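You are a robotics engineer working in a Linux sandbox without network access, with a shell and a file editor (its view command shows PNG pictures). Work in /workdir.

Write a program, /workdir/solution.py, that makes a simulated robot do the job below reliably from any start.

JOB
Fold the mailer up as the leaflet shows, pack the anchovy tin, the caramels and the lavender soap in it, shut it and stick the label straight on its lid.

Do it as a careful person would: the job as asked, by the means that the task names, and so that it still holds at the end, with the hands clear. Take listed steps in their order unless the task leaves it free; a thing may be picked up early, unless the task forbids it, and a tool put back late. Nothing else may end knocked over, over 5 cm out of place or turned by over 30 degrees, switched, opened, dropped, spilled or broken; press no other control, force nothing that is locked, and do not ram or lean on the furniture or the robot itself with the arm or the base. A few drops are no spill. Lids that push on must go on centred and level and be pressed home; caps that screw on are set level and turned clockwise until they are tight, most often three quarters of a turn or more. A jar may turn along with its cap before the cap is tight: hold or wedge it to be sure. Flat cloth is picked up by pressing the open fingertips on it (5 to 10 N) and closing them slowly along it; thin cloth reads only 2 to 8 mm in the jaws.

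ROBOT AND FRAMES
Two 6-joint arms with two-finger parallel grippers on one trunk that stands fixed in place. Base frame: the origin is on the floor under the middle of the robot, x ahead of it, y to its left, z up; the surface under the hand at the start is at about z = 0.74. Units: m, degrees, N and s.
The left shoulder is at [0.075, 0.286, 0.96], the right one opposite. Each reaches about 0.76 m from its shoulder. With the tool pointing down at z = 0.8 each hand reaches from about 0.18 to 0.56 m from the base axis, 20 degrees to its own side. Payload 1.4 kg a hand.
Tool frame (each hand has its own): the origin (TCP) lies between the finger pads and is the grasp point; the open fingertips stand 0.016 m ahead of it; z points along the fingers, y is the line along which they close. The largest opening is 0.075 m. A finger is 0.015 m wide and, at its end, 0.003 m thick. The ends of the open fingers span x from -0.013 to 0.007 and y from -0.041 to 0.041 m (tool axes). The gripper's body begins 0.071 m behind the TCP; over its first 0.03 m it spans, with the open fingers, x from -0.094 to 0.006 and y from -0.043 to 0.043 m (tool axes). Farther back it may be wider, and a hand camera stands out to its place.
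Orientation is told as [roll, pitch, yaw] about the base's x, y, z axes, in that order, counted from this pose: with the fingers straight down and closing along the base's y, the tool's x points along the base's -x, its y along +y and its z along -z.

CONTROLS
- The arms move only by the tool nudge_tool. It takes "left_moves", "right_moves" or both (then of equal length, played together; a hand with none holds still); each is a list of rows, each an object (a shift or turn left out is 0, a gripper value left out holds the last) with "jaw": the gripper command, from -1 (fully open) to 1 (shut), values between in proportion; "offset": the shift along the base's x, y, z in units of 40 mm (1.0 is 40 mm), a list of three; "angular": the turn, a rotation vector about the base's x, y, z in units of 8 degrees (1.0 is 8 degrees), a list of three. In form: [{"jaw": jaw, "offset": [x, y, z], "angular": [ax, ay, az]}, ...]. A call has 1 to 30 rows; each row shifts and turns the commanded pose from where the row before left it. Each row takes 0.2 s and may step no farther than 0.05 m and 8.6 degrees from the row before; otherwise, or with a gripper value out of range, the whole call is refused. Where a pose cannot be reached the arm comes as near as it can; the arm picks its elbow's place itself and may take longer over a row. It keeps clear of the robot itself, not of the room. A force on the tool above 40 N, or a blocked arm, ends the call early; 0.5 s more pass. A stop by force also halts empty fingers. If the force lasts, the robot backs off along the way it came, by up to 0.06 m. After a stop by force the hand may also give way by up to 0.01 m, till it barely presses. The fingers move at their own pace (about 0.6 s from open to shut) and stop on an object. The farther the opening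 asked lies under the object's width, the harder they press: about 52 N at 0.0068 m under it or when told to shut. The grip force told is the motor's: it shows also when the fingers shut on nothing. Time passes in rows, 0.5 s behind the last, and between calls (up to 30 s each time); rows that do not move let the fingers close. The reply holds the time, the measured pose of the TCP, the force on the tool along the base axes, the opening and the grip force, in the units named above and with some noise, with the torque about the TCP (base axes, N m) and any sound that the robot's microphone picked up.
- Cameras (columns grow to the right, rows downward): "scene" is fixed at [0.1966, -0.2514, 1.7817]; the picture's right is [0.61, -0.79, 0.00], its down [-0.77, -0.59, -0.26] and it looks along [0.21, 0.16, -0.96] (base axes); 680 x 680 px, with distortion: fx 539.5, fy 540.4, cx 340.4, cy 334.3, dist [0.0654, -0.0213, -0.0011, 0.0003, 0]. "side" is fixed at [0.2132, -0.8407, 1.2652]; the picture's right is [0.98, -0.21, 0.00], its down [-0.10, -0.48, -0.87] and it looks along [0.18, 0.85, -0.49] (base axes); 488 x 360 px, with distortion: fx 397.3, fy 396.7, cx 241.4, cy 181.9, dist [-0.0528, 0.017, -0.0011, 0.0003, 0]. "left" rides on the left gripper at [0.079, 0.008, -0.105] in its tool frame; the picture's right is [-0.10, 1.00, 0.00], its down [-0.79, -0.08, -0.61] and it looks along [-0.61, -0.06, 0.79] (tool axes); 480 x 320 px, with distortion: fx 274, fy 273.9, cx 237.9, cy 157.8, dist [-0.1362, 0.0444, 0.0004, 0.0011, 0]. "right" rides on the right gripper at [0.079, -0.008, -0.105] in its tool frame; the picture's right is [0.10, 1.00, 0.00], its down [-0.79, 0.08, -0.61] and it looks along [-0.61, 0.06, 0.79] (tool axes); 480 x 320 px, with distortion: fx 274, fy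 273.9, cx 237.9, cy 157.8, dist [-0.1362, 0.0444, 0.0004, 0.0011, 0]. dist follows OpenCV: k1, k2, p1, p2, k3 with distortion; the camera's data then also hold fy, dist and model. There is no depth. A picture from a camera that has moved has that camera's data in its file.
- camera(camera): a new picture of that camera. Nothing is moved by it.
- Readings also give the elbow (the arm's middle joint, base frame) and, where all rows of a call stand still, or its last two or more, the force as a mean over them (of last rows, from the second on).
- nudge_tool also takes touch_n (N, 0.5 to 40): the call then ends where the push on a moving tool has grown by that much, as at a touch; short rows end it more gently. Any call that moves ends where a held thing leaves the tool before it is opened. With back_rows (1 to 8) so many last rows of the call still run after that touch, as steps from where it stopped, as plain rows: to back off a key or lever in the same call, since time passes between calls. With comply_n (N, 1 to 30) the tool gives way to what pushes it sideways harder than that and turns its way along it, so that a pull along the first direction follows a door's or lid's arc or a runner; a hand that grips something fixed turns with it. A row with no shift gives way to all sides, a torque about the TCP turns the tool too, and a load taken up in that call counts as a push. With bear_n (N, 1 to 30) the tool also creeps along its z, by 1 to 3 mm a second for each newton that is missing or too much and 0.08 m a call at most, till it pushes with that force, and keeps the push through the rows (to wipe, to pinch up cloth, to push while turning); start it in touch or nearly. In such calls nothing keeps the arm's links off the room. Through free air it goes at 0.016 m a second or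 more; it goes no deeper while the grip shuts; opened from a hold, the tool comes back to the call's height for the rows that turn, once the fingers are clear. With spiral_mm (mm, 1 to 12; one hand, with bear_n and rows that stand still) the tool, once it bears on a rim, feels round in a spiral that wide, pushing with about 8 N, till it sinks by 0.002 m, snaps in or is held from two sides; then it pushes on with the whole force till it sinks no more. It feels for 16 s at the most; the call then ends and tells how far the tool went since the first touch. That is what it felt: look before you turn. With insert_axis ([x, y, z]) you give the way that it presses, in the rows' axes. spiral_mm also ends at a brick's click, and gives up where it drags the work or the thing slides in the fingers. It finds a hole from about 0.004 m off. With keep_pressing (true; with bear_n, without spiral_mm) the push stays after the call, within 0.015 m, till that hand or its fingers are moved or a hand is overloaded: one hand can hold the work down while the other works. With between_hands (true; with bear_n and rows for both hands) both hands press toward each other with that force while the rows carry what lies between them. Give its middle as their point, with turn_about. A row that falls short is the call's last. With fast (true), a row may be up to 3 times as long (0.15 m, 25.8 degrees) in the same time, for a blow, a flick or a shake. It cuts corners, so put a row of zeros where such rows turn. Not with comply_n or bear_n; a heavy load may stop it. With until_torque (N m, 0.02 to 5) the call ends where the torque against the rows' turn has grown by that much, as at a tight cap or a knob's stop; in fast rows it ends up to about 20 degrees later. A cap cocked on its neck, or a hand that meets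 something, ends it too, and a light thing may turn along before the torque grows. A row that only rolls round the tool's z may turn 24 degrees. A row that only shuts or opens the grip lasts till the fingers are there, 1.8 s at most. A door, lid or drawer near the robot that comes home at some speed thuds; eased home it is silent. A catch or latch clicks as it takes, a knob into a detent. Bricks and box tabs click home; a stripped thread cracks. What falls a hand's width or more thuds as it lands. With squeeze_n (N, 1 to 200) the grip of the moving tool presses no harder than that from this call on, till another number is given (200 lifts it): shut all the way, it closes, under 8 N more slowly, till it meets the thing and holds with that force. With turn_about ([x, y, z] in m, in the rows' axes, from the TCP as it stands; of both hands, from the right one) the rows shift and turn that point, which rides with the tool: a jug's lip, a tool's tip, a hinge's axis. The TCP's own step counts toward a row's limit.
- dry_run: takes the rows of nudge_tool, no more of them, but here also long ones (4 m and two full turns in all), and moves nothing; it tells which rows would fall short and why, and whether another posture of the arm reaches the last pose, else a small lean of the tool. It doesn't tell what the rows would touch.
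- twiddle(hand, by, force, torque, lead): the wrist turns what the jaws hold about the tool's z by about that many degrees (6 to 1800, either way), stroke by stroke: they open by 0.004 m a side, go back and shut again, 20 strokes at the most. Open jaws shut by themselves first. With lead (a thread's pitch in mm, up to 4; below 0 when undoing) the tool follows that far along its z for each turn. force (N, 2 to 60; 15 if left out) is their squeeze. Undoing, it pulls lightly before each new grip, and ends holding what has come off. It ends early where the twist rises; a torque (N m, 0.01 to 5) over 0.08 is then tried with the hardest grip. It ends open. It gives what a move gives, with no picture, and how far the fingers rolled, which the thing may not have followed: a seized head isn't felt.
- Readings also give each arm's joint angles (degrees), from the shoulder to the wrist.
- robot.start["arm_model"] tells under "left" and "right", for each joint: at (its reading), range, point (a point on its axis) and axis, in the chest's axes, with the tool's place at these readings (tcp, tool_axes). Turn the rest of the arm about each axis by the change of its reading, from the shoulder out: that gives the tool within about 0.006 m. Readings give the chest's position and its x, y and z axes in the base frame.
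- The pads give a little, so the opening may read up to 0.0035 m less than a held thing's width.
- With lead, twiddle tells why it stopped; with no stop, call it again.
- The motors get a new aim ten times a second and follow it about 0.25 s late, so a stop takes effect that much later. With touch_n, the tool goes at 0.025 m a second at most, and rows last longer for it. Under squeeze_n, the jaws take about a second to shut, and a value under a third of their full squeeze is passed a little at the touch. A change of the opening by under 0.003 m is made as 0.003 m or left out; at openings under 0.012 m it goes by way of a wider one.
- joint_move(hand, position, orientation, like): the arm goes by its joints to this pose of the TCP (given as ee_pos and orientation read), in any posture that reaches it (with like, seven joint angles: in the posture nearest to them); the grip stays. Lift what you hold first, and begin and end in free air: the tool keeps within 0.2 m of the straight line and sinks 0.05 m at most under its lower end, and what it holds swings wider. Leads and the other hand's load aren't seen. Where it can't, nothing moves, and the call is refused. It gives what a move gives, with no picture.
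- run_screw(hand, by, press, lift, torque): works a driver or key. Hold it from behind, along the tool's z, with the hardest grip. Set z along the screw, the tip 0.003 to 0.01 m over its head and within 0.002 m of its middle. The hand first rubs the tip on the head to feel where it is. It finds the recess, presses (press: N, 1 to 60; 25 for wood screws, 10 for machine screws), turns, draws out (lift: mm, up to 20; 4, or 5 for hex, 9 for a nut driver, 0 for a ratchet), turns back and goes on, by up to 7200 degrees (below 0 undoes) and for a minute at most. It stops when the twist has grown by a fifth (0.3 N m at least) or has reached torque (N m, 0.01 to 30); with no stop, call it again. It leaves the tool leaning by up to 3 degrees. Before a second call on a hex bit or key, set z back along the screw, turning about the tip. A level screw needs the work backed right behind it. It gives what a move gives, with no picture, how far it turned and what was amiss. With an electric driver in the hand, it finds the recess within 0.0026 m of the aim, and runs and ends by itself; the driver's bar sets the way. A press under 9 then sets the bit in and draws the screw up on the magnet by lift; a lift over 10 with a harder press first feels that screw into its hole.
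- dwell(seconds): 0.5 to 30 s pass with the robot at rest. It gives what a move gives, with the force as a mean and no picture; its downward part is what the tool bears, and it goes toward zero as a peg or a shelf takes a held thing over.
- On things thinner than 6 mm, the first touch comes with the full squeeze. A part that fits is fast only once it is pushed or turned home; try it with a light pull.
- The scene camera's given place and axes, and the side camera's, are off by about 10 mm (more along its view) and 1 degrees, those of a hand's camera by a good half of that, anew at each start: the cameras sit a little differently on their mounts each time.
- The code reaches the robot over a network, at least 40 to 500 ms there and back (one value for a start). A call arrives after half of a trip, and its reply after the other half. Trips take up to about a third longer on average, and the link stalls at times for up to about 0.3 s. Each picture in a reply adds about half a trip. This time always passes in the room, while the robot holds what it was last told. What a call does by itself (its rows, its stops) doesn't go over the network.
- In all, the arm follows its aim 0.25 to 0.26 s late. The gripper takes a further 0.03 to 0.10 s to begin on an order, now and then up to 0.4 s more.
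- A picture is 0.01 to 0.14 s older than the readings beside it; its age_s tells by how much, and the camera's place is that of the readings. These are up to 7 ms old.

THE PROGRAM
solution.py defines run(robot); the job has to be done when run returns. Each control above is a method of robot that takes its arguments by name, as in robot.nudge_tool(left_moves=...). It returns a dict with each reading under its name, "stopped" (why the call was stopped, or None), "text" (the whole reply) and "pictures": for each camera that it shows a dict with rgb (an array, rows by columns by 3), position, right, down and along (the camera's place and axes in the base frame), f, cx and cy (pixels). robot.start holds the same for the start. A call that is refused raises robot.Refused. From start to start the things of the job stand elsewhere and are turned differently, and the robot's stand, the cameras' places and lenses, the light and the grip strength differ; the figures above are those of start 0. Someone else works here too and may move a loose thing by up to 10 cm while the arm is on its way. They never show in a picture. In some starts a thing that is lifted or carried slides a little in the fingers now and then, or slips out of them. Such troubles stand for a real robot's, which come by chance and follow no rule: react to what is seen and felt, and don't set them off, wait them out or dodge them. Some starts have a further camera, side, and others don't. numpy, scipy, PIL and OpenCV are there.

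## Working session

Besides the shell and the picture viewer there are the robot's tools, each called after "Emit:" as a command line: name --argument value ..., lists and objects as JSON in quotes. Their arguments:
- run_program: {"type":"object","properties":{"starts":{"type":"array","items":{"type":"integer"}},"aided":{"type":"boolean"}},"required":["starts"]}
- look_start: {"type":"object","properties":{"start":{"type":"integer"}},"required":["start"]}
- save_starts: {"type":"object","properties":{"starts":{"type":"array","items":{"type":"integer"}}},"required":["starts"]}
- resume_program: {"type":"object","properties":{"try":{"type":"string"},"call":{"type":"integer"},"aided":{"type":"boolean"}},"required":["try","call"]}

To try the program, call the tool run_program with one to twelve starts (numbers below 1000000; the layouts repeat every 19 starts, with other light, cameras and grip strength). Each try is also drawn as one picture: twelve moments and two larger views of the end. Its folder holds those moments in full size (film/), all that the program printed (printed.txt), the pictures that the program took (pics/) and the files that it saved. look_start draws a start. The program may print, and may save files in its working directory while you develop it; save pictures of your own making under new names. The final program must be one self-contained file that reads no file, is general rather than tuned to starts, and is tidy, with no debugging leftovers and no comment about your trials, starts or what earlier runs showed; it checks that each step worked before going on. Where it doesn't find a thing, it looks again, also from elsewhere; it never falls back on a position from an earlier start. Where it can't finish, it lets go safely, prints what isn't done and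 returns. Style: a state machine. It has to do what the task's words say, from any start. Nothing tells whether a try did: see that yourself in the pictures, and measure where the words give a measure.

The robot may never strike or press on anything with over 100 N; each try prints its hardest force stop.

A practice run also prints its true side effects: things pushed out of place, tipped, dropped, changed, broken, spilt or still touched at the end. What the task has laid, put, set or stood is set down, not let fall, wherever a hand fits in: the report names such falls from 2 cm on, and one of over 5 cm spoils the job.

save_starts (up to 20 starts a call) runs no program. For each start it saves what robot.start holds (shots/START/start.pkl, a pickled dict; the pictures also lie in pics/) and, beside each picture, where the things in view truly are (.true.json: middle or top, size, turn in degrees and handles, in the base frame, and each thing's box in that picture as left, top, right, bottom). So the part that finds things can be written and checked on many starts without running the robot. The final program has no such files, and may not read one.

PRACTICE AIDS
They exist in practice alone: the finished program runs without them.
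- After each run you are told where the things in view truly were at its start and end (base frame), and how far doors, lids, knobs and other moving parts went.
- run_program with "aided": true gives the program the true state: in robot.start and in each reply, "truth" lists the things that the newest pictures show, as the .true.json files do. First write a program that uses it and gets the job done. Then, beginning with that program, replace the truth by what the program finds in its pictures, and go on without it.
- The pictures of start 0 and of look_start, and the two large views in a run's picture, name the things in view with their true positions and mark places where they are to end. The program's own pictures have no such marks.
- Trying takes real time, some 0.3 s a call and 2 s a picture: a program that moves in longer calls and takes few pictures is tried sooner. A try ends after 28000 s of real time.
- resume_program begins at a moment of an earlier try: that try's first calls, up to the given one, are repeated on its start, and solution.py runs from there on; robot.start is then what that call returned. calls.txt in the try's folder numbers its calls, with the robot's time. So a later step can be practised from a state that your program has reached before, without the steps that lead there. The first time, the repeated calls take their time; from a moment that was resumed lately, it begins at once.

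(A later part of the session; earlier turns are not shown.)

```bash
cd /workdir; cat src/c_sight.py
```

```text
# ---------------------------------------------------------------- seeing

class Part:
    """A convex piece of a thing, with marks along its edges at which pictures are measured."""

    def __init__(self, thing, name, outline, thickness, pose=np.eye(4), creases=()):
        self.thing, self.name, self.thickness, self.pose = thing, name, thickness, pose
        outline = outline[cv2.convexHull(outline.astype(np.float32), returnPoints=False)[:, 0]]
        sides = np.roll(outline, -1, 0) - outline
        outward = unit(np.c_[sides[:, 1], -sides[:, 0], 0 * sides[:, 0]])
        cut = [thing == "mailer" and not any(abs((a + side / 2 - p[:2]) @ out[:2]) < 1e-4 for p, out in creases)
               for a, side in zip(outline, sides)]
        planes = np.r_[[[0, 0, -1, 0], [0, 0, 1, -thickness]], np.c_[outward, -(outward[:, :2] * outline).sum(1)]]
        self.planes, self.cut = np.resize(planes, (10, 4)), np.resize([False, False] + cut, 10)
        self.corners = np.r_[np.c_[outline, [0] * len(outline)], np.c_[outline, [thickness] * len(outline)]]
        marks = [(*(a + unit(side) * along), 0, *out, is_cut) for a, side, out, is_cut in zip(outline, sides, outward, cut)
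                 for along in np.linspace(0.005, length(side) - 0.005, int(length(side) / 0.008))]
        self.marks = np.array([m for m in marks if not (name == "lid" and m[0] > 0.205 or name == "front" and abs(m[1]) < 0.014)])


def make_parts():
    parts = [Part("mailer", name, outline, CARD, creases=[p[1:3] for n, p in PANELS.items() if p[0] and name in (n, p[0])])
             for name, (_, _, _, outline) in PANELS.items()]
    parts += [Part(name, name, rectangle(*good["size"][:2]), good["size"][2]) for name, good in GOODS.items()]
    parts += [Part("feeder", "block", FEEDER, FEEDER_TOP - 0.002), Part("feeder", "label", LABEL, 0.0002, frame(FEEDER_TOP * UP))]
    parts += [Part("label", "label", LABEL, 0.0002)]
    return parts + [Part("leaflet", "drawing", rectangle(0.046, 0.064) + [up, y], 0.0002, LEAFLET)
                    for up in (0.066, 0.195) for y in np.linspace(-0.157, 0.157, 5)]


PARTS = make_parts()
# For each thing: weights on red, green, blue and a constant that all give more than zero on it,
# weights that make it stand out from what is around it, and the least step that these make at its edge.
COLOURS = {
    "mailer": ([[-1.8, 0, 1, -0.06], [0, -1.22, 1, -0.03]], [-0.25, -0.75, 1], 0.13),
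    "anchovy tin": ([[1, 0, -1.7, -0.1], [-0.62, 1, 0, 0]], [0.5, 0.5, -1], 0.2),
    "caramels": ([[1, -1.55, 0, -0.08], [1, 0, -1.4, 0]], [1, -1, 0], 0.2),
    "lavender soap": ([[0, -1.17, 1, -0.05], [1, -0.97, 0, 0]], [0.5, -1, 0.5], 0.1),
    "feeder": ([[-1, -1, -1, 2.1], [1.9, 0, -1, 0.05], [-1, 0, 0.98, 0]], [1, 0, 0], 0.25),
    "label": ([[1, 0, 0, -0.6]], [1, 0, 0], 0.25),
    "leaflet": ([[-1.14, 0, 1, -0.02], [0, -1.04, 1, 0]], [-1, 0, 1], 0.1),
}
TEAL = [[-1.35, 1, 0, -0.03], [0, 1, -0.8, 0], [-1.35, 0, 1, 0]]
GRID = 0.003


def twist(point, axis):
    """Velocity at the origin and spin of a turn about an axis through a point."""
    return np.concatenate([np.cross(point, axis), axis], -1)


def cast(origin, rays, planes):
    """For each ray, the first part that it meets (-1 for none) and the plane of that part."""
    slope = (rays.astype(np.float32) @ planes[..., :3].reshape(-1, 3).T.astype(np.float32)).reshape(len(rays), -1, 10)
    way = -(planes @ np.r_[origin, 1]).astype(np.float32) / (slope + np.float32(1e-12))
    entries = np.where(slope < 0, way, -np.inf)
    entry = entries.max(-1)
    entry[(entry > np.where(slope < 0, np.inf, way).min(-1)) | (entry < 0)] = np.inf
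    each, first = np.arange(len(rays)), entry.argmin(1)
    return np.where(np.isfinite(entry[each, first]), first, -1), entries[each, first].argmax(-1)


class View:
    """A picture in which the table has its true colour, with what the robot hides in it."""

    def __init__(self, camera, picture, hands):
        self.camera, self.size = camera, np.array(picture["rgb"].shape[1::-1])
        self.focal, self.middle = np.array([picture["f"], picture["fy"]]), np.array([picture["cx"], picture["cy"]])
        self.dist = np.array(picture["dist"], float)
        axes = Rotation.from_matrix(np.transpose([picture[k] for k in ("right", "down", "along")])).as_matrix()
        self.told = frame(picture["position"], axes)
        if camera in HANDS:
            arm = hands[camera]
            self.joints, self.mount = (arm.q, arm.weight(arm.q), arm.play), inverse(arm.chain(arm.q)[0]) @ self.told
        rgb = picture["rgb"].astype(np.float32)
        table = self.sample(rgb, self.pixels(self.told, plane(0.3, 0.65, -0.55, 0.55, TABLE, 0.008))).reshape(-1, 3)
        table = table[(table.max(1) < 1.5 * table.min(1)) & (table.min(1) > 80)]
        table = np.percentile(table, 60, axis=0) if len(table) > 40 else np.array([190, 181, 167])
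        self.rgb = rgb * np.float32([1.05, 1.0, 0.92] / table)
        self.hidden, self.shades = np.zeros(rgb.shape[:2], np.float32), {}

    def pixels(self, pose, points):
        local = (points - pose[:3, 3]) @ pose[:3, :3]
        x, y = np.moveaxis(local[..., :2] / np.maximum(local[..., 2:], 1e-3), -1, 0)
        k1, k2, p1, p2, k3 = self.dist
        r2 = x * x + y * y
        swell = 1 + r2 * (k1 + r2 * (k2 + r2 * k3))
        bent = np.stack([x * swell + 2 * p1 * x * y + p2 * (r2 + 2 * x * x), y * swell + p1 * (r2 + 2 * y * y) + 2 * p2 * x * y], -1)
        return np.where((r2 < 2.8)[..., None] & (local[..., 2:] > 0.01), bent * self.focal + self.middle, -999.0)

    def rays(self, pose, pixels):
        flat = cv2.undistortPoints(((pixels - self.middle) / self.focal).reshape(-1, 1, 2), np.eye(3), self.dist)[:, 0]
        return np.c_[flat, np.ones(len(flat))] @ pose[:3, :3].T

    @staticmethod
    def sample(image, pixels, outside=0.0):
        return cv2.remap(image, pixels.astype(np.float32), None, cv2.INTER_LINEAR, borderValue=(outside,) * 3)

    def hide(self, pose, balls, radii):
        for ball, radius, pixel in zip(balls - pose[:3, 3], radii, self.pixels(pose, balls)):
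            if pixel[0] > -900 and length(ball) > radius + 0.03:
                size = self.focal[0] * radius * length(ball) / (ball @ pose[:3, 2]) ** 2
                cv2.circle(self.hidden, (int(pixel[0]), int(pixel[1])), int(size + 3), 1.0, -1)

    def clear(self, pixels):
        return (self.sample(self.hidden, pixels[None], 1.0)[0] < 0.01) & ((pixels > 4) & (pixels < self.size - 5)).all(1)

    def coloured(self, tests):
        tests = np.array(tests, np.float32)
        return (self.rgb @ tests[:, :3].T + tests[:, 3] > 0).all(-1).astype(np.float32)

    def edges(self, thing, pixels, across, thin, reach):
        """How far along its normal the nearest edge, or thin line, lies from each pixel; NaN if none is within reach."""
        _, weights, least = COLOURS[thing]
        if thing not in self.shades:
            self.shades[thing] = self.rgb @ np.float32(weights)
        steps = np.arange(-int(reach.max()) - 4, int(reach.max()) + 4.1, 0.5)
        lines, along = pixels[:, None] + steps[:, None] * across[:, None], across[:, None, ::-1] * [1, -1]
        shade = sum(self.sample(self.shades[thing], lines + k * along, np.nan) for k in (-1.3, 0, 1.3)) / 3

        def at(k):
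            return shade[:, 6 + k:shade.shape[1] - 6 + k]

        thin, steps = thin[:, None], steps[7:-7]
        strength = np.where(thin, (at(-5) + at(5)) / 2 - at(0), at(-2) - at(2))
        real = np.where(thin, np.minimum(at(-6), at(6)) - at(0) > 0.6 * least,
                        (at(-5) - at(5) > least) & (at(5) < 0.6 * at(-5)) & (strength > 0.3 * (at(-5) - at(5))))
        before, peak, after = strength[:, :-2], strength[:, 1:-1], strength[:, 2:]
        distance = np.where(real[:, 1:-1] & (peak >= before) & (peak > after), abs(steps), np.inf)
        best = np.arange(len(pixels)), distance.argmin(1)
        offset = steps[best[1]] + 0.25 * (before - after)[best] / np.minimum((before + after - 2 * peak)[best], -1e-6)
        found = distance[best] <= reach
        return np.where(found & self.clear(pixels + np.where(found, offset, 0)[:, None] * across), offset, np.nan)


def plane(near, far, right, left, height, step=GRID):
    """A grid of points on a level plane."""
    x, y = np.meshgrid(np.arange(near, far, step), np.arange(right, left, step), indexing="ij")
    return np.stack([x, y, np.full(x.shape, height)], -1)


def spans(sizes):
    ends = np.cumsum(list(sizes.values()))
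    return {name: slice(end - size, end) for (name, size), end in zip(sizes.items(), ends)}


# What is estimated: the errors of arms and cameras and the places of things, which last from look to look;
# and for one look, the creases and what else is amiss in each picture (pose, and width of edges).
CAMERAS = ("scene", "side") + HANDS
STATE = spans({"left": 36, "right": 36, "scene": 6, "side": 6, **{name: 3 for name in COLOURS}, "creases": len(CREASES),
               **{camera + " picture": 7 for camera in CAMERAS}})
LASTING, WHOLE = STATE["creases"].start, STATE["right picture"].stop
PICTURE_DOUBT = {camera: [0.0003] * 3 + [0.003 if camera in HANDS else 0.0001] * 3 + [0.3] for camera in CAMERAS}


class Sight:
    """Keeps track of where the things are, and of the errors of arms and cameras, by fitting edges to pictures."""

    def __init__(self, hands):
        self.hands = hands
        self.cameras = [c for c in CAMERAS if c in hands.robot.start["pictures"]]
        self.state = np.zeros(WHOLE)
        sizes = np.r_[ERROR_SIZES, ERROR_SIZES, ([0.012] * 3 + [0.014] * 3) * 2, [0.01] * 3 * len(COLOURS)]
        self.doubt = np.diag(sizes ** 2)
        self.heights = {}  # of the things that are known and lie still
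        self.root = "floor"  # the panel that lies on the table

    def pose(self, thing, state=None):
        x, y, yaw = (self.state if state is None else state)[STATE[thing]]
        return frame([x, y, self.heights[thing]], turn(yaw * UP))

    def suppose(self, thing, pose, shift=0.0, swing=0.0):
        """Take a thing to have gone to a pose, give or take a shift and a swing in degrees."""
        span = STATE[thing]
        self.state[span], self.heights[thing] = (pose[0, 3], pose[1, 3], np.radians(heading(pose))), pose[2, 3]
        self.doubt[span, span] += np.diag([shift, shift, np.radians(swing)]) ** 2

    def spread(self, thing):
        return np.sqrt(np.trace(self.doubt[STATE[thing], STATE[thing]][:2, :2]))

    def view(self, camera, picture=None):
        view = View(camera, picture or self.hands.picture(camera), self.hands)
        pose = self.camera(view, self.state)[0]
        view.hide(pose, np.c_[[0.11] * 21, np.linspace(-0.5, 0.5, 21), [0.83] * 21], [0.055] * 21)
        for hand, arm in self.hands.arms.items():
            q = arm.q + arm.joint_errors(arm.errors, arm.q, arm.weight(arm.q), arm.play)
            points = arm.chain(q)[1]
            balls = np.vstack([balls_at(arm, q, arm.opening), np.linspace(points[1], points[2], 5)])
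            view.hide(pose, place(arm.foot(arm.errors), balls), np.r_[RADII, [0.05] * 5] + (0.002 if hand == camera else 0.005))
        return view

    def camera(self, view, state):
        """A camera's pose, and the twist that each number of the state gives it."""
        twists, span, own = np.zeros((WHOLE, 6)), STATE[view.camera], STATE[view.camera + " picture"]
        errors = state[span]
        if view.camera in HANDS:
            arm, (q, weight, play) = self.hands[view.camera], view.joints
            pose = arm.true_pose(errors, *view.joints) @ view.mount @ frame(errors[30:33], turn(errors[33:]))
            joints = twist(*arm.chain(q + arm.joint_errors(errors, *view.joints))[1:])
            twists[span][:30] = np.vstack([joints * np.reshape(k, (-1, 1)) for k in (1, q - arm.middle, weight, play)] + [np.eye(6)])
        else:
            pose = view.told @ frame(errors[:3], turn(errors[3:]))
        pose = pose @ frame(state[own][:3], turn(state[own][3:6]))
        twists[span][-6:] = twists[own][:6] = np.vstack([np.c_[pose[:3, :3].T, np.zeros((3, 3))], twist(pose[:3, 3], pose[:3, :3].T)])
        return pose, twists

    def parts(self, state):
        """The parts that lie still, their poses, and the twist that each number of the state gives them."""
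        parts = [part for part in PARTS if part.thing in self.heights and part.thing != "leaflet"]
        things = {name: self.pose(name, state) for name in self.heights}
        panels = folded(dict(zip(CREASES, np.degrees(state[STATE["creases"]]))))
        base = things.get("mailer", np.eye(4)) @ inverse(panels[self.root])
        poses = np.array([base @ panels[p.name] if p.thing == "mailer" else things[p.thing] @ p.pose for p in parts])
        creases = np.array([twist(place(base @ panels[c], PANELS[c][1]), (base @ panels[c])[:3, :3] @ np.cross(PANELS[c][2], UP))
                            for c in CREASES])
        twists = np.zeros((len(parts), WHOLE, 6))
        for part, own in zip(parts, twists):
            own[STATE[part.thing]] = np.eye(6)[0], np.eye(6)[1], twist(things[part.thing][:3, 3], UP)
            if part.thing == "mailer":
                own[STATE["creases"]] = creases * [[(c in hinges(part.name)) - (c in hinges(self.root))] for c in CREASES]
        return parts, poses, twists

    def marks(self, view, state, placed, wanted):
        """The marks of the wanted parts that a picture should show as an edge of their colour, or as a thin line in it."""
        (parts, poses, twists), (camera, camera_twists) = placed, self.camera(view, state)
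        found = []
        for k, (part, pose) in enumerate(zip(parts, poses)):
            if wanted(part):
                eye, points, outward = place(inverse(pose), camera[:3, 3]), part.marks[:, :3], part.marks[:, 3:6]
                facing = ((eye - points) * outward).sum(1) > 0
                near = ~facing if part.thing in GOODS else np.full(len(points), eye[2] > 0)
                found.append(np.c_[place(pose, points + np.outer(near, part.thickness * UP)),
                                   place(pose, points + np.outer(~near, part.thickness * UP)), outward @ pose[:3, :3].T,
                                   np.cross(outward, UP) @ pose[:3, :3].T, facing * part.marks[:, 6], [k] * len(points)])
        found = np.vstack(found)
        found = found[view.clear(view.pixels(camera, found[:, :3]))]
        if not len(found):
            return None
        points, behind, outward, along, cut, owner = *np.split(found[:, :12], 4, 1), found[:, 12] > 0, found[:, 13].astype(int)
        pixels = view.pixels(camera, points)
        slopes = np.stack([view.pixels(camera, points + step) - pixels for step in 1e-4 * np.eye(3)], 1) / 1e-4
        across = unit(np.einsum("ni,nij->nj", along, slopes))[:, ::-1] * [1, -1]
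        pull = np.einsum("nij,nj->ni", slopes, across)
        way = np.sign((pull * outward).sum(1))[:, None]
        across, pull = across * way, pull * way
        width = cut * (pull * (behind - points)).sum(1)
        probes = np.c_[np.tile([-2.5, -0.8, 1.0, 3.0], (len(points), 1)), width / 2, width + 2.5]
        planes = np.array([part.planes @ inverse(pose) for part, pose in zip(parts, poses)])
        met, face = cast(camera[:3, 3], view.rays(camera, pixels[:, None] + probes[..., None] * across[:, None]), planes)
        met, face = met.reshape(probes.shape), face.reshape(probes.shape)
        kinds = np.array([p.thing + " block" * (p.name == "block") for p in parts] + [""])
        tinted = (kinds[met] == kinds[owner, None]) & ~np.array([p.cut for p in parts])[met, face]
        inside = tinted[:, 0] & tinted[:, 1] & (met[:, 1] == owner)
        thin = inside & (width > 0.7) & (width < 4) & (met[:, 4] == owner) & tinted[:, 5]
        seen = thin | inside & ~tinted[:, 2] & ~tinted[:, 3]
        seen &= (kinds[owner] != "feeder") | (kinds[met[:, 3]] == "feeder block")
        points, pixels = np.where(thin[:, None], (points + behind) / 2, points), pixels + (thin * width / 2)[:, None] * across
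        wrench = np.c_[pull, np.cross(points, pull)][seen]
        rows = np.einsum("nkj,nj->nk", twists[owner[seen]], wrench) - wrench @ camera_twists.T
        rows[:, STATE[view.camera + " picture"].stop - 1] = ~thin[seen]
        return {"view": view, "pixels": pixels[seen], "across": across[seen], "thin": thin[seen], "rows": rows,
                "state": state.copy(), "thing": kinds[owner[seen]], "part": np.array([p.name for p in parts])[owner[seen]],
                "noise": np.hypot(0.25, length(pull[seen]) * np.where(kinds[owner[seen]] == "mailer", 0.0004, 0.0008))}

    def misses(self, marks, state, reach):
        """How far from its place at this state each mark is seen."""
        bias = STATE[marks["view"].camera + " picture"].stop - 1
        shift = marks["rows"] @ (state - marks["state"]) + marks["rows"][:, bias] * marks["state"][bias]
        pixels, misses = marks["pixels"] + shift[:, None] * marks["across"], np.empty(len(shift))
        for thing in set(marks["thing"]):
            own = marks["thing"] == thing
            misses[own] = marks["view"].edges(thing, pixels[own], marks["across"][own], marks["thin"][own], reach[own])
        return misses

    def all_marks(self, views, state, wanted):
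        placed = self.parts(state)
        return [m for m in (self.marks(view, state, placed, wanted) for view in views) if m and len(m["rows"])]

    def fit(self, views, things, slack):
        """Fit the state to pictures; slack holds how many degrees each crease may be off.

        Gives the state, its covariance, and for each mark its camera, thing, part and whether the picture agrees.
        """
        first = self.state.copy()
        first[STATE["creases"].stop:] = 0
        prior = np.diag(np.concatenate([np.zeros(LASTING), np.radians(slack)] + [PICTURE_DOUBT[c] for c in CAMERAS]) ** 2)
        prior[:LASTING, :LASTING] = self.doubt
        root, state, doubt = np.linalg.cholesky(prior), first, prior
        for k in range(9):
            if k in (0, 2, 4, 6):
                marks = self.all_marks(views, state, lambda part: part.thing in things and part.name != "block")
                if not marks:
                    return first, prior, []
                rows, noise = (np.concatenate([m[key] for m in marks]) for key in ("rows", "noise"))
                scaled = rows @ root
                widest = length(scaled)
            spread = np.maximum(np.sqrt(((rows @ doubt) * rows).sum(1)), widest * 0.55 ** k * (k < 7))
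            reach = np.split(np.minimum(2.5 * spread + 2.5, 45), np.cumsum([len(m["rows"]) for m in marks])[:-1])
            misses = np.concatenate([self.misses(m, state, r) for m, r in zip(marks, reach)])
            seen, misses = np.isfinite(misses), np.nan_to_num(misses)
            target = misses + rows @ (state - first)
            for scale in (1.0, 0.5, 0.25):
                size = np.hypot(noise, 0.7 * scale * spread * (k < 7))
                weights = seen / (1 + (misses / (2 * size)) ** 2) ** 2 / (5 * size ** 2)
                inner = np.linalg.inv(np.eye(WHOLE) + (scaled.T * weights) @ scaled)
                state = first + root @ inner @ (scaled.T @ (weights * target))
                misses = target - rows @ (state - first)
            doubt = root @ inner @ root.T
        agreed = seen & (abs(misses) < 0.6 + 2.5 * noise)
        labels = [(m["view"].camera, thing, part) for m in marks for thing, part in zip(m["thing"], m["part"])]
        return state, doubt, [(*label, ok) for label, ok in zip(labels, agreed)]

    def accept(self, state, doubt):
        self.state, self.doubt = state, doubt[:LASTING, :LASTING].copy()
        for hand, arm in self.hands.arms.items():
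            arm.recalibrate(state[STATE[hand]].copy())

    def scan(self, views, creases, angles):
        """For each of these angles, how well the pictures agree with the creases being folded so far."""
        scores, spots = [], [STATE["creases"].start + CREASES.index(c) for c in creases]
        for angle in angles:
            state, score = self.state.copy(), 0.0
            state[spots], state[STATE["creases"].stop:] = np.radians(angle), 0
            for marks in self.all_marks(views, state, lambda part: part.thing == "mailer" and creases[0] in hinges(part.name)):
                swing = abs(marks["rows"][:, spots].sum(1)) * np.radians(angles[1] - angles[0])
                score += np.where(np.isfinite(self.misses(marks, state, 1.5 + 2 * marks["noise"] + swing / 2)), 1, -0.6).sum()
            scores.append(score)
        return np.array(scores)

    def from_above(self, view, tests, grid):
        """A picture laid on a grid: above zero where it has a colour, below where it hasn't, zero where it can't be seen."""
        signs = (2 * view.coloured(tests) - 0.6) * (1 - view.hidden)
        return view.sample(signs, view.pixels(self.camera(view, self.state)[0], grid))

    def outline(self, view, thing, pose, height):
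        """A thing at a pose as a camera would lay it on a level plane: 1 on its colour, -1 round it, else 0."""
        eye, panels = self.camera(view, self.state)[0][:3, 3], folded(dict(zip(CREASES, np.degrees(self.state[STATE["creases"]]))))
        shapes = []
        for part in PARTS:
            if part.thing == thing:
                corners = place(pose @ (panels[part.name] if thing == "mailer" else part.pose), part.corners)
                laid = eye + (corners - eye) * ((eye[2] - height) / np.maximum(eye[2] - corners[:, 2:], 0.4 * (eye[2] - height)))
                shapes.append((np.round((laid - pose[:3, 3])[:, 1::-1] / GRID * 16).astype(np.int32), part.name != "label"))
        half = max(abs(shape).max() for shape, _ in shapes) // 16 + 6
        inside, ring = np.zeros((2, 2 * half + 1, 2 * half + 1), np.uint8)
        for shape, own in shapes:
            cv2.fillConvexPoly(inside, cv2.convexHull(shape + 16 * half), int(own), shift=4)
            cv2.fillConvexPoly(ring, cv2.convexHull(shape + 16 * half), 1, shift=4)
        return 2.0 * np.float32(inside) - cv2.dilate(ring, np.ones((9, 9), np.uint8)), half

    def find(self, views, thing, area, yaws, height=TABLE):
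        """Search an area (near, far, right, left) for a thing. Gives its likeliest pose, and how well it matches."""
        level = height + {"mailer": CARD, "feeder": FEEDER_TOP, "leaflet": 0.0}.get(thing, 0.014)
        border, best = 0.45 if thing in ("mailer", "leaflet") else 0.18, (None, 0.0)
        maps = [self.from_above(view, COLOURS[thing][0], plane(*(np.array(area) + [-border, border] * 2), level)) for view in views]
        margin, middle = round(border / GRID), (np.mean(area[:2]), np.mean(area[2:]))
        for _ in range(2):
            best = (best[0], 0.0)
            for yaw in yaws:
                scores = 0
                for view, signs in zip(views, maps):
                    shape, half = self.outline(view, thing, frame([*middle, height], rz(yaw)), level)
                    shape = np.where(shape > 0, 0.5 / (shape > 0).sum(), shape * 0.5 / (shape < 0).sum()).astype(np.float32)
                    match = cv2.filter2D(signs, -1, shape, borderType=cv2.BORDER_CONSTANT)
                    scores = scores + np.maximum(match[margin:-margin, margin:-margin], 0) ** 2
                x, y = np.unravel_index(scores.argmax(), scores.shape)
                if np.sqrt(scores[x, y]) > best[1]:
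                    best = frame([area[0] + x * GRID, area[2] + y * GRID, height], rz(yaw)), np.sqrt(scores[x, y])
            if best[0] is None:
                break
            middle, yaws = best[0][:2, 3], heading(best[0]) + np.linspace(-1, 1, 9) * (yaws[1] - yaws[0])
        return best

    def table_edges(self, view):
        """The near and side edges of the table that show by their teal border, each as a normal into the table and its offset."""
        edges = []
        for facing, area in ((0, (0.1, 0.42, -0.6, 0.6)), (90, (0.15, 0.85, -0.9, -0.35)), (-90, (0.15, 0.85, 0.4, 0.95))):
            grid = plane(*area, TABLE)
            teal = grid[self.from_above(view, TEAL, grid) > 0.7]
            normals = [rz(facing + a)[:, 0] for a in np.arange(-12, 12.1, 0.5)]
            counts = np.array([np.convolve(np.histogram(teal @ n, 600, (-300 * GRID, 300 * GRID))[0], np.ones(6), "valid") for n in normals])
            k, first = np.unravel_index(counts.argmax(), counts.shape)
            if counts.max() > 220:
                edges.append((normals[k], (first - 301) * GRID))
        return edges

    def find_fingertips(self, hand, views):
        """The open fingers are what stays dark in all of a hand's pictures; their tips tell how its camera is mounted."""
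        view, span, zoom = views[0], slice(STATE[hand].stop - 6, STATE[hand].stop), 4
        bright = cv2.GaussianBlur(np.max([v.rgb.max(-1) for v in views], 0), (0, 0), 0.7)
        for tip in np.array([[0.0065, -0.039, 0.016], [0.0065, 0.039, 0.016]]):
            def pixel(errors):
                return view.pixels(view.mount @ frame(errors[:3], turn(errors[3:])), tip)

            expected = pixel(self.state[span])
            left, top = np.int32(expected - 36)
            window = cv2.resize(bright[top:top + 100, left:left + 72], None, fx=zoom, fy=zoom)
            dark = window < (np.percentile(window[-20 * zoom:], 15) + np.median(window[:30 * zoom])) / 2
            _, blobs, sizes, _ = cv2.connectedComponentsWithStats(dark.astype(np.uint8))
            down, right = np.nonzero(blobs == 1 + sizes[1:, 4].argmax())
            seen = np.array([right[down < down.min() + 3 * zoom].mean() + 0.5, down.min()]) / zoom - 0.5 + [left, top]
            rows = np.zeros((2, LASTING))
            rows[:, span] = np.transpose([pixel(self.state[span] + step) - expected for step in 1e-5 * np.eye(6)]) / 1e-5
            gain = self.doubt @ rows.T @ np.linalg.inv(rows @ self.doubt @ rows.T + 0.7 ** 2 * np.eye(2))
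            if down.min() > zoom:
                self.accept(self.state + np.pad(gain @ (seen - expected), (0, WHOLE - LASTING)), self.doubt - gain @ rows @ self.doubt)
```

```bash
cd /workdir; cat src/d_base.py; cat dev/rig2.py dev/devrun.py solution.py
```

```text
# ---------------------------------------------------------------- looking and getting about

AHEAD, LEFT = np.array([1.0, 0.0, 0.0]), np.array([0.0, 1.0, 0.0])
SPINE = np.array([0.007, 0.0, 0.016])  # the end of the fingers' straight edge
AREAS = {"mailer": (0.18, 0.62, -0.3, 0.38), "feeder": (0.25, 0.8, -0.65, 0.2), "leaflet": (0.5, 0.95, -0.4, 0.5),
         **{name: (0.15, 0.8, -0.62, 0.68) for name in GOODS}}
YAWS = {"mailer": np.arange(0, 360, 6), "feeder": np.arange(-70, 71, 10), "leaflet": np.arange(-32, 33, 4),
        **{name: np.arange(0, 180, 15) for name in GOODS}}


class Moved(Trouble):
    """A thing is no longer where the hand set out for."""


def jaws_at(opening):
    return 1 - 2 * opening / 0.075


def sided(hand, yaw, ahead, leftward):
    """Tool axes as given for work on the left side, mirrored for the right."""
    return aim(SIDE[hand] * yaw, ahead, SIDE[hand] * leftward)


def agreement(marks, thing):
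    """How many marks of a thing the pictures should show, and the share of them that they do."""
    agreed = [ok for _, owner, _, ok in marks if owner == thing]
    return len(agreed), sum(agreed) / max(len(agreed), 1)


class Worker:
    """Looks at the things and moves the hands among them. Poses called local are in the mailer's frame."""

    def __init__(self, hands):
        self.hands, self.sight = hands, Sight(hands)
        self.angles = dict.fromkeys(CREASES, 0.0)
        self.loads, self.edges, self.views = {}, [], []

    @property
    def box(self):
        return self.sight.pose("mailer")

    def expect(self, condition, otherwise):
        if not condition:
            raise Trouble(otherwise)

    def trace(self, text, hand=None, tip=TIP):
        pass

    # ------------------------------------------------------------ looking

    def take_views(self, cameras=None):
        """New pictures; a hand that presses on something is bent, and takes none."""
        self.views = [self.sight.view(c) for c in cameras or self.sight.cameras if c not in HANDS or length(self.hands[c].push) < 5]

    def tell_creases(self):
        self.sight.state[STATE["creases"]] = np.radians([self.angles[c] for c in CREASES])

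    def fit(self, things, slack):
        """Fit to the newest pictures; slack holds the creases that are in more doubt than usual."""
        self.tell_creases()
        return self.sight.fit(self.views, things, [slack.get(c, 2.0 if self.angles[c] else 0.7) for c in CREASES])

    def search(self, thing, reach=0.14):
        """Search the newest pictures for a thing: round its last place, or all over if it has none."""
        area, yaws, height = AREAS.get(thing), YAWS.get(thing), self.sight.heights.get(thing, TABLE)
        if thing in self.sight.heights:
            x, y = self.sight.pose(thing)[:2, 3]
            area = (x - reach, x + reach, y - reach, y + reach)
            yaws = heading(self.sight.pose(thing)) + np.arange(-60, 61, 6) if thing == "mailer" else yaws
        self.tell_creases()
        pose, match = self.sight.find(self.views, thing, area, yaws, height)
        self.trace(f"search {thing} {match:.2f}")
        return pose if match > (0.2 if thing == "leaflet" else 0.45) else None

    def locate(self, thing, stirred=0.0, slack={}):
        """Measure a thing in the newest pictures, where it may have shifted by so much. Tells whether it was seen."""
        sight, tries = self.sight, []
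        for searching in (False, True):
            kept = sight.state.copy(), sight.doubt.copy(), dict(sight.heights)
            pose = self.search(thing) if searching else sight.pose(thing) if thing in sight.heights else None
            if pose is not None:
                shift = 0.012 if searching else stirred
                sight.suppose(thing, pose, shift, shift * (300 if thing == "mailer" else 700))
                state, doubt, marks = self.fit([thing], slack)
                count, share = agreement(marks, thing)
                self.trace(f"locate {thing} {count} {share:.2f}")
                if count >= 8:
                    tries.append((share - 0.1 * searching, pose, state, doubt))
            sight.state, sight.doubt, sight.heights = kept
            if tries and tries[-1][0] > 0.72:
                break
        share, pose, state, doubt = max(tries, key=lambda t: t[0], default=(0,) * 4)
        if share < 0.45:
            return False
        sight.heights[thing] = pose[2, 3]
        sight.accept(state, doubt)
        if thing == "mailer":
            for crease, angle in zip(CREASES, np.degrees(state[STATE["creases"]])):
                if self.angles[crease] or crease in slack:
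                    self.angles[crease] = angle
        return True

    def look(self, stirred=0.003, slack={}, cameras=None):
        """Look at the mailer. Tells whether it was seen."""
        self.take_views(cameras)
        return self.locate("mailer", stirred, slack)

    def measure(self, creases, low, high):
        """Find in the newest pictures how far some creases, which bend alike, are folded."""
        self.tell_creases()
        angles = np.arange(low, high + 1.0, 4.0 / len(creases))
        scores = self.sight.scan(self.views, creases, angles) - 0.04 * abs(angles - self.angles[creases[0]])
        self.trace(f"scan {creases[0]} {angles[scores.argmax()]:.0f} {scores.max():.0f}")
        if scores.max() > 3:
            self.angles.update(dict.fromkeys(creases, angles[scores.argmax()] + 1e-3))

    def check(self, ranges, stirred=0.003):
        """Look at the mailer after work on some creases; ranges tells for each group how far it may be folded now."""
        self.take_views()
        seen = self.locate("mailer", stirred, {crease: 6.0 for group in ranges for crease in group})
        for group, (low, high) in ranges.items():
            self.measure(group, low, high)
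        return self.locate("mailer", 0.001 if seen else stirred, {crease: 2.5 for group in ranges for crease in group})

    # ------------------------------------------------------------ getting about

    def solid(self, thing):
        """A slab that covers a thing other than the mailer."""
        pose = self.sight.pose(thing)
        if thing == "feeder":
            return Slab(pose, np.vstack([FEEDER, LABEL]), FEEDER_TOP + 0.002)
        if thing == "leaflet":
            return Slab(pose @ LEAFLET @ frame(-0.05 * UP), rectangle(0.3, 0.425) + [0.148, 0], 0.05)
        return Slab(pose, rectangle(*GOODS[thing]["size"][:2]), GOODS[thing]["size"][2])

    def solids(self, *but):
        return [self.solid(thing) for thing in self.sight.heights if thing not in ("mailer", "label") + but]

    def panels(self):
        """The local pose of each panel."""
        poses = folded(self.angles)
        return {name: inverse(poses[self.sight.root]) @ poses[name] for name in PANELS}

    def router(self, hand, jaw=None, but=()):
        opening = self.hands[hand].opening if jaw is None else 0.075 * (1 - jaw) / 2
        raised = [Slab(self.box @ T, PANELS[name][3], CARD) for name, T in self.panels().items() if abs(T[2, 2] - 1) + abs(T[2, 3]) > 0.003]
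        return Router(self.hands, hand, raised + self.solids(*but), opening, self.loads.get(hand))

    def rise(self, hand, height):
        goal = self.hands[hand].goal
        if place(goal, TIP)[2] < TABLE + height - 0.002:
            self.hands.go(hand, shifted(goal, UP * (TABLE + height - place(goal, TIP)[2])))

    def travel(self, hand, pose, height, jaw=None):
        """To a pose, by way of a height over the table."""
        self.rise(hand, min(height, 0.1))
        self.hands.anchor(hand)
        above = shifted(pose, UP * max(0.0, TABLE + height - place(pose, TIP)[2]))
        stop = self.hands.go(hand, *self.router(hand, jaw).route(above), pose, jaw=jaw, rest=1, free=True)
        self.expect(not stop, f"the {hand} hand met something on its way")

    def approach(self, hand, local, height, jaw=None):
        """Travel to a local pose, and make sure there that the mailer has stayed."""
        aimed = self.box @ local
        self.travel(hand, aimed, height, jaw)
        self.look(cameras=[c for c in self.sight.cameras if c != "side"])
        miss = length((self.box @ local - aimed)[:3, 3])
        if miss > 0.012:
            raise Moved("the mailer has moved")
        if length(gap(self.box @ local, self.hands[hand].goal)[:3]) > 0.0015:
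            self.go(hand, local, step=0.004, rest=1, free=True)

    def park(self, hand):
        """Wait beside the mailer, with the camera on it."""
        x, y = self.box[:2, 3]
        pose = tip_at([max(x - 0.07, 0.29), y + SIDE[hand] * 0.25, TABLE + 0.16], sided(hand, -25, 8, -14))
        if length(gap(pose, self.hands[hand].goal)) > 0.04:
            self.travel(hand, pose, 0.12)

    def go(self, hand, *poses, push=None, **options):
        """Straight lines through local poses, with a local push."""
        return self.hands.go(hand, *[self.box @ T for T in poses], push=None if push is None else self.box[:3, :3] @ push, **options)

    def follow(self, paths, jaws=None, pushes={}, **options):
        """Paths of local poses, with local pushes."""
        return self.hands.follow({h: [self.box @ T for T in path] for h, path in paths.items()}, jaws,
                                 pushes={h: np.asarray(p) @ self.box[:3, :3].T for h, p in pushes.items()}, **options)

    def press(self, hand, push, rows=3):
        return self.hands.press(hand, self.box[:3, :3] @ push, rows)

    # ------------------------------------------------------------ the survey

    def stand_aside(self, hand, x=0.28, y=0.5):
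        pose = tip_at([x, SIDE[hand] * y, TABLE + 0.23], sided(hand, 0, 0, 0))
        self.hands.anchor(hand)
        self.hands.go(hand, *Router(self.hands, hand, self.solids(), 0.075).route(pose), jaw=OPEN, rest=1, free=True)

    def calibrate(self, hand):
        """Look at the blank from many sides, which tells the errors of the arm and of its camera."""
        views, mount = [], self.sight.view(hand).mount
        for swing in ((0, 0, 0), (-40, 22, 5), (-95, 8, -12), (-55, -6, -38), (0, 25, -20), (35, 8, -48), (85, 0, -35), (50, -10, -15)):
            R, router = sided(hand, *swing), self.router(hand, OPEN)
            ray = R @ unit([-0.42, 0, 1])
            target = place(self.box, [0.05, 0, 0])
            poses = [tip_at(target + shift - far * ray, R, mount[:3, 3]) for far in (0.3, 0.35)
                     for shift in np.array([(x, SIDE[hand] * y, 0) for y in (0, 0.06, 0.12) for x in (0, -0.05, 0.05, -0.1)])]
            poses = [T for T, room in zip(poses, router.room(poses)) if room > 0.025 and place(T, TIP)[2] > TABLE + 0.115]
            if poses:
                self.hands.go(hand, *router.route(poses[0]), rest=1, free=True)
                self.look(cameras=[hand], stirred=0.0001)
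                views += self.views
        self.expect(len(views) > 3, f"the {hand} hand can't look at the blank")
        self.sight.find_fingertips(hand, views)

    def seek(self, things):
        """Find things, from one place after another till all are found."""
        for x, y in ((0.28, 0.5), (0.25, 0.36), (0.36, 0.58), (0.38, 0.24)):
            for hand in sorted(HANDS, key=lambda h: -SIDE[h] * self.hands[h].tip[1]):
                self.stand_aside(hand, x, y)
            self.take_views()
            self.edges = max(self.edges, self.sight.table_edges(self.views[0]), key=len)
            if "leaflet" in things and self.search("leaflet") is not None:
                self.sight.suppose("leaflet", self.search("leaflet"))
            things = [t for t in things if not (t in self.sight.heights if t == "leaflet" else self.locate(t, 0.004))]
            if not things:
                return
        self.expect(things == ["leaflet"], f"not found: {', '.join(things)}")

    def survey(self):
        self.hands.limber()
        self.seek(["mailer"])
        for hand in HANDS:
            self.calibrate(hand)
            self.stand_aside(hand)
        self.seek(["mailer", "feeder", "leaflet", *GOODS])
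"""Harness for the vision-driven program: tracing against truth, snapshots, look logs."""
from devrun import *
from sol import *
import time,copy,traceback
NAMES={'mailer front wall':'front','mailer back wall':'back','mailer lid':'lid','mailer tuck flap':'tuck'}
for h in HANDS:
    NAMES.update({f'mailer {h} front ear':f'{h} front ear',f'mailer {h} back ear':f'{h} back ear',f'mailer {h} lid wing':f'{h} wing',f'mailer {h} outer wall':f'{h} outer',f'mailer {h} wall top':f'{h} top',f'mailer {h} inner wall':f'{h} inner'})
AB={n:(''.join(w[0] for w in n.split()).upper()) for n in CREASES}
def true_pose(spy,n):
    t=spy.truth.get('label' if n=='feeder' else n)
    return t and on_table(*t['centre'][:2],t['yaw']+90*(n in('mailer','feeder','label')))
def _trace(self,text,hand=None,tip=TIP):
    spy=getattr(self.hands,'robot',None)
    if spy is None: return
    s=''
    if hand:
        a=self.hands[hand];I=inverse(self.box)
        s=f" {hand[0]} {place(I@a.pose,tip)*1e3} miss {(place(I@a.goal,tip)-place(I@a.pose,tip))*1e3} felt {I[:3,:3]@a.felt()}"
    print(f"  [{spy.n}] {text}{s}")
Worker.trace=_trace
_view=Sight.view
def view(self,camera,picture=None):
    v=_view(self,camera,picture);spy=self.hands.robot;v.n=getattr(spy,'n',0)
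    if hasattr(spy,'fresh'): v.fresh=set(spy.fresh)
    return v
Sight.view=view
_locate=Worker.locate
def locate(self,thing,stirred=0.0,slack={}):
    spy=self.hands.robot
    if spy is None: return _locate(self,thing,stirred,slack)
    rec=(thing,stirred,slack,self.sight.state.copy(),self.sight.doubt.astype(np.float32),dict(self.sight.heights),self.sight.root,dict(self.angles),[v.n for v in self.views])
    for v in self.views:
        if v.n not in spy.views:
            w=copy.copy(v);w.rgb=cv2.imencode('.png',np.clip(v.rgb*150,0,255).astype(np.uint8))[1];w.hidden=cv2.imencode('.png',v.hidden.astype(np.uint8))[1];w.shades={};spy.views[v.n]=w
    t0=time.time();ok=_locate(self,thing,stirred,slack);fresh=set().union(*[v.fresh for v in self.views]);spy.looks.append((spy.n,rec,copy.deepcopy(spy.truth),fresh))
    s=f"  [{spy.n}] SEE {thing} {'' if ok else 'UNSEEN'}"
    if thing in self.sight.heights:
        P=self.sight.pose(thing);T=true_pose(spy,thing);s+=' %.0f %.0f y%.1f'%(*P[:2,3]*1e3,heading(P))
        if T is not None: s+=' err %.0f %.0f %.1f'%(*(P-T)[:2,3]*1e3,wrap(heading(P)-heading(T),180 if thing in GOODS else 360))
    if thing=='mailer':
        tr={NAMES[n]:t['now'] for n,t in spy.truth.items() if n in NAMES and n in fresh};last=spy.__dict__.setdefault('lastA',{})
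        for c,a in self.angles.items():
            if abs(a-last.get(c,0))>2 or (c in tr and abs(a-tr[c])>4): s+=f" {AB[c]}={a:.0f}"+(f"({tr[c]:.0f})" if c in tr else '');last[c]=a
    print(s,'%.1fs'%(time.time()-t0));return ok
Worker.locate=locate
def top():
    return getattr(S,'Job',Worker)
def begin(robot,run=None,n=0):
    spy=Spy(robot,n);spy.views={};spy.looks=[]
    if run is None: w=top()(Hands(spy))
    else:
        w,tr=restore(run,n);w.__class__=top();w.hands.robot=spy;spy.truth={**tr,**spy.truth};w.views=[]
        for k,v in top()(w.hands).__dict__.items(): w.__dict__.setdefault(k,v)
    return w,spy
def keep(w):
    v=w.views;w.views=[];snap((w,w.hands.robot.truth),w.hands);w.views=v
def finish(spy):
    for L in spy.log: L['r']={k:v for k,v in L['r'].items() if k!='pictures'}
    spy.save();pickle.dump((spy.start,spy.views,spy.looks),open('looks.pkl','wb'))
"""Development harness: loads src/*.py into one namespace, logs calls, snapshots for resuming."""
import glob, pickle, sys, types, os, numpy as np
def load_src():
    if 'sol' in sys.modules: return sys.modules['sol']
    m=types.ModuleType('sol');sys.modules['sol']=m
    for f in sorted(glob.glob('/workdir/src/*.py')):
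        exec(compile(open(f).read(),f,'exec'),m.__dict__)
    return m
S=load_src()
np.set_printoptions(precision=1,suppress=True,linewidth=200)
class Spy:
    """Wraps the robot: counts calls, keeps truth, logs."""
    def __init__(s,robot,n=0):
        s._r=robot;s.start=robot.start;s.Refused=robot.Refused;s.n=n;s.log=[];s.truth={t['name']:t for t in robot.start.get('truth',[])};s.fresh=set(s.truth);s.hook=None
    def __getattr__(s,name):
        def f(**kw):
            r=getattr(s._r,name)(**kw);s.n+=1
            for t in r.get('truth',[]): s.truth[t['name']]=t
            s.fresh={t['name'] for t in r.get('truth',[])}
            for t in r.get('truth',[]):
                w=t['name'].split()
                if w[-1]=='ear' and f'mailer {w[2]} wall' not in s.fresh and f'mailer {w[2]} wall' in s.truth and abs(t['axis'][2])>0.3:
                    a=np.array(t['axis'])*np.sign(t['axis'][2]);n=f'mailer {w[2]} wall';y=np.radians(s.truth['mailer']['yaw']+90)
                    s.truth[n]={**s.truth[n],'now':np.degrees(np.arctan2(a[2],(a[0]*np.cos(y)+a[1]*np.sin(y))*(1 if w[2]=='back' else -1)))};s.fresh.add(n)
            s.log.append(dict(n=s.n,name=name,kw=kw,r=r,extra=s.hook() if s.hook else None))
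            if r.get('stopped'): print(f'   [{s.n}] STOPPED',r['stopped'])
            for l in r['text'].split('\n'):
                if l.split(':')[0] in ('sound','heard','sounds','note') or 'short' in l: print(f'   [{s.n}] >>',l[:200])
            return r
        return f
    def angles(s):
        ab=lambda n:''.join(w[0] for w in n.split()[1:]).upper()
        return ' '.join(f"{ab(n)}={t['now']:.0f}{'' if n in s.fresh else '?'}" for n,t in sorted(s.truth.items()) if 'now' in t and abs(t['now'])>2.5)
    def box(s):
        m=s.truth.get('mailer');return m and '%.0f %.0f %.0f y%.0f t%.0f'%(*np.array(m['centre'])*1e3,m['yaw']+90,m['tilt'])
    def save(s): pickle.dump(s.log,open('log.pkl','wb'))
def snap(obj,hands):
    spy=hands.robot;hands.robot=None
    pickle.dump(obj,open(f'ctx_{spy.n}.pkl','wb'));hands.robot=spy
    print(f'--- snapshot at call {spy.n}')
def restore(run,n):
    return pickle.load(open(glob.glob(f'/workdir/runs/{run:03d}_*')[0]+f'/ctx_{n}.pkl','rb'))
def show(hs,h,msg='',B=None):
    a=hs[h];B=np.eye(4) if B is None else B
    tip=S.place(S.inverse(B),a.tip)*1e3;m=a.miss()
    print(f"[{hs.robot.n}] {msg} {h[0]} tip {tip} miss {B[:3,:3].T@m[:3]*1e3} felt {B[:3,:3].T@a.felt()} | {hs.robot.angles()} | {hs.robot.box()}")
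def TOP():
    c=S.Folder
    while c.__subclasses__(): c=c.__subclasses__()[0]
    return c
import sys; sys.path.insert(0,'/workdir/dev')
from rig2 import *
def run(robot):
    w,spy=begin(robot)
    try:
        w.survey();print('edges',w.edges,'leaflet',w.sight.pose('leaflet')[:2,3]*1e3,heading(w.sight.pose('leaflet')));keep(w)
        for h in HANDS: print(h,*(w.hands[h].errors/ERROR_SIZES).reshape(6,6))
    except Exception: traceback.print_exc(file=sys.stdout)
    finally: finish(spy)
```

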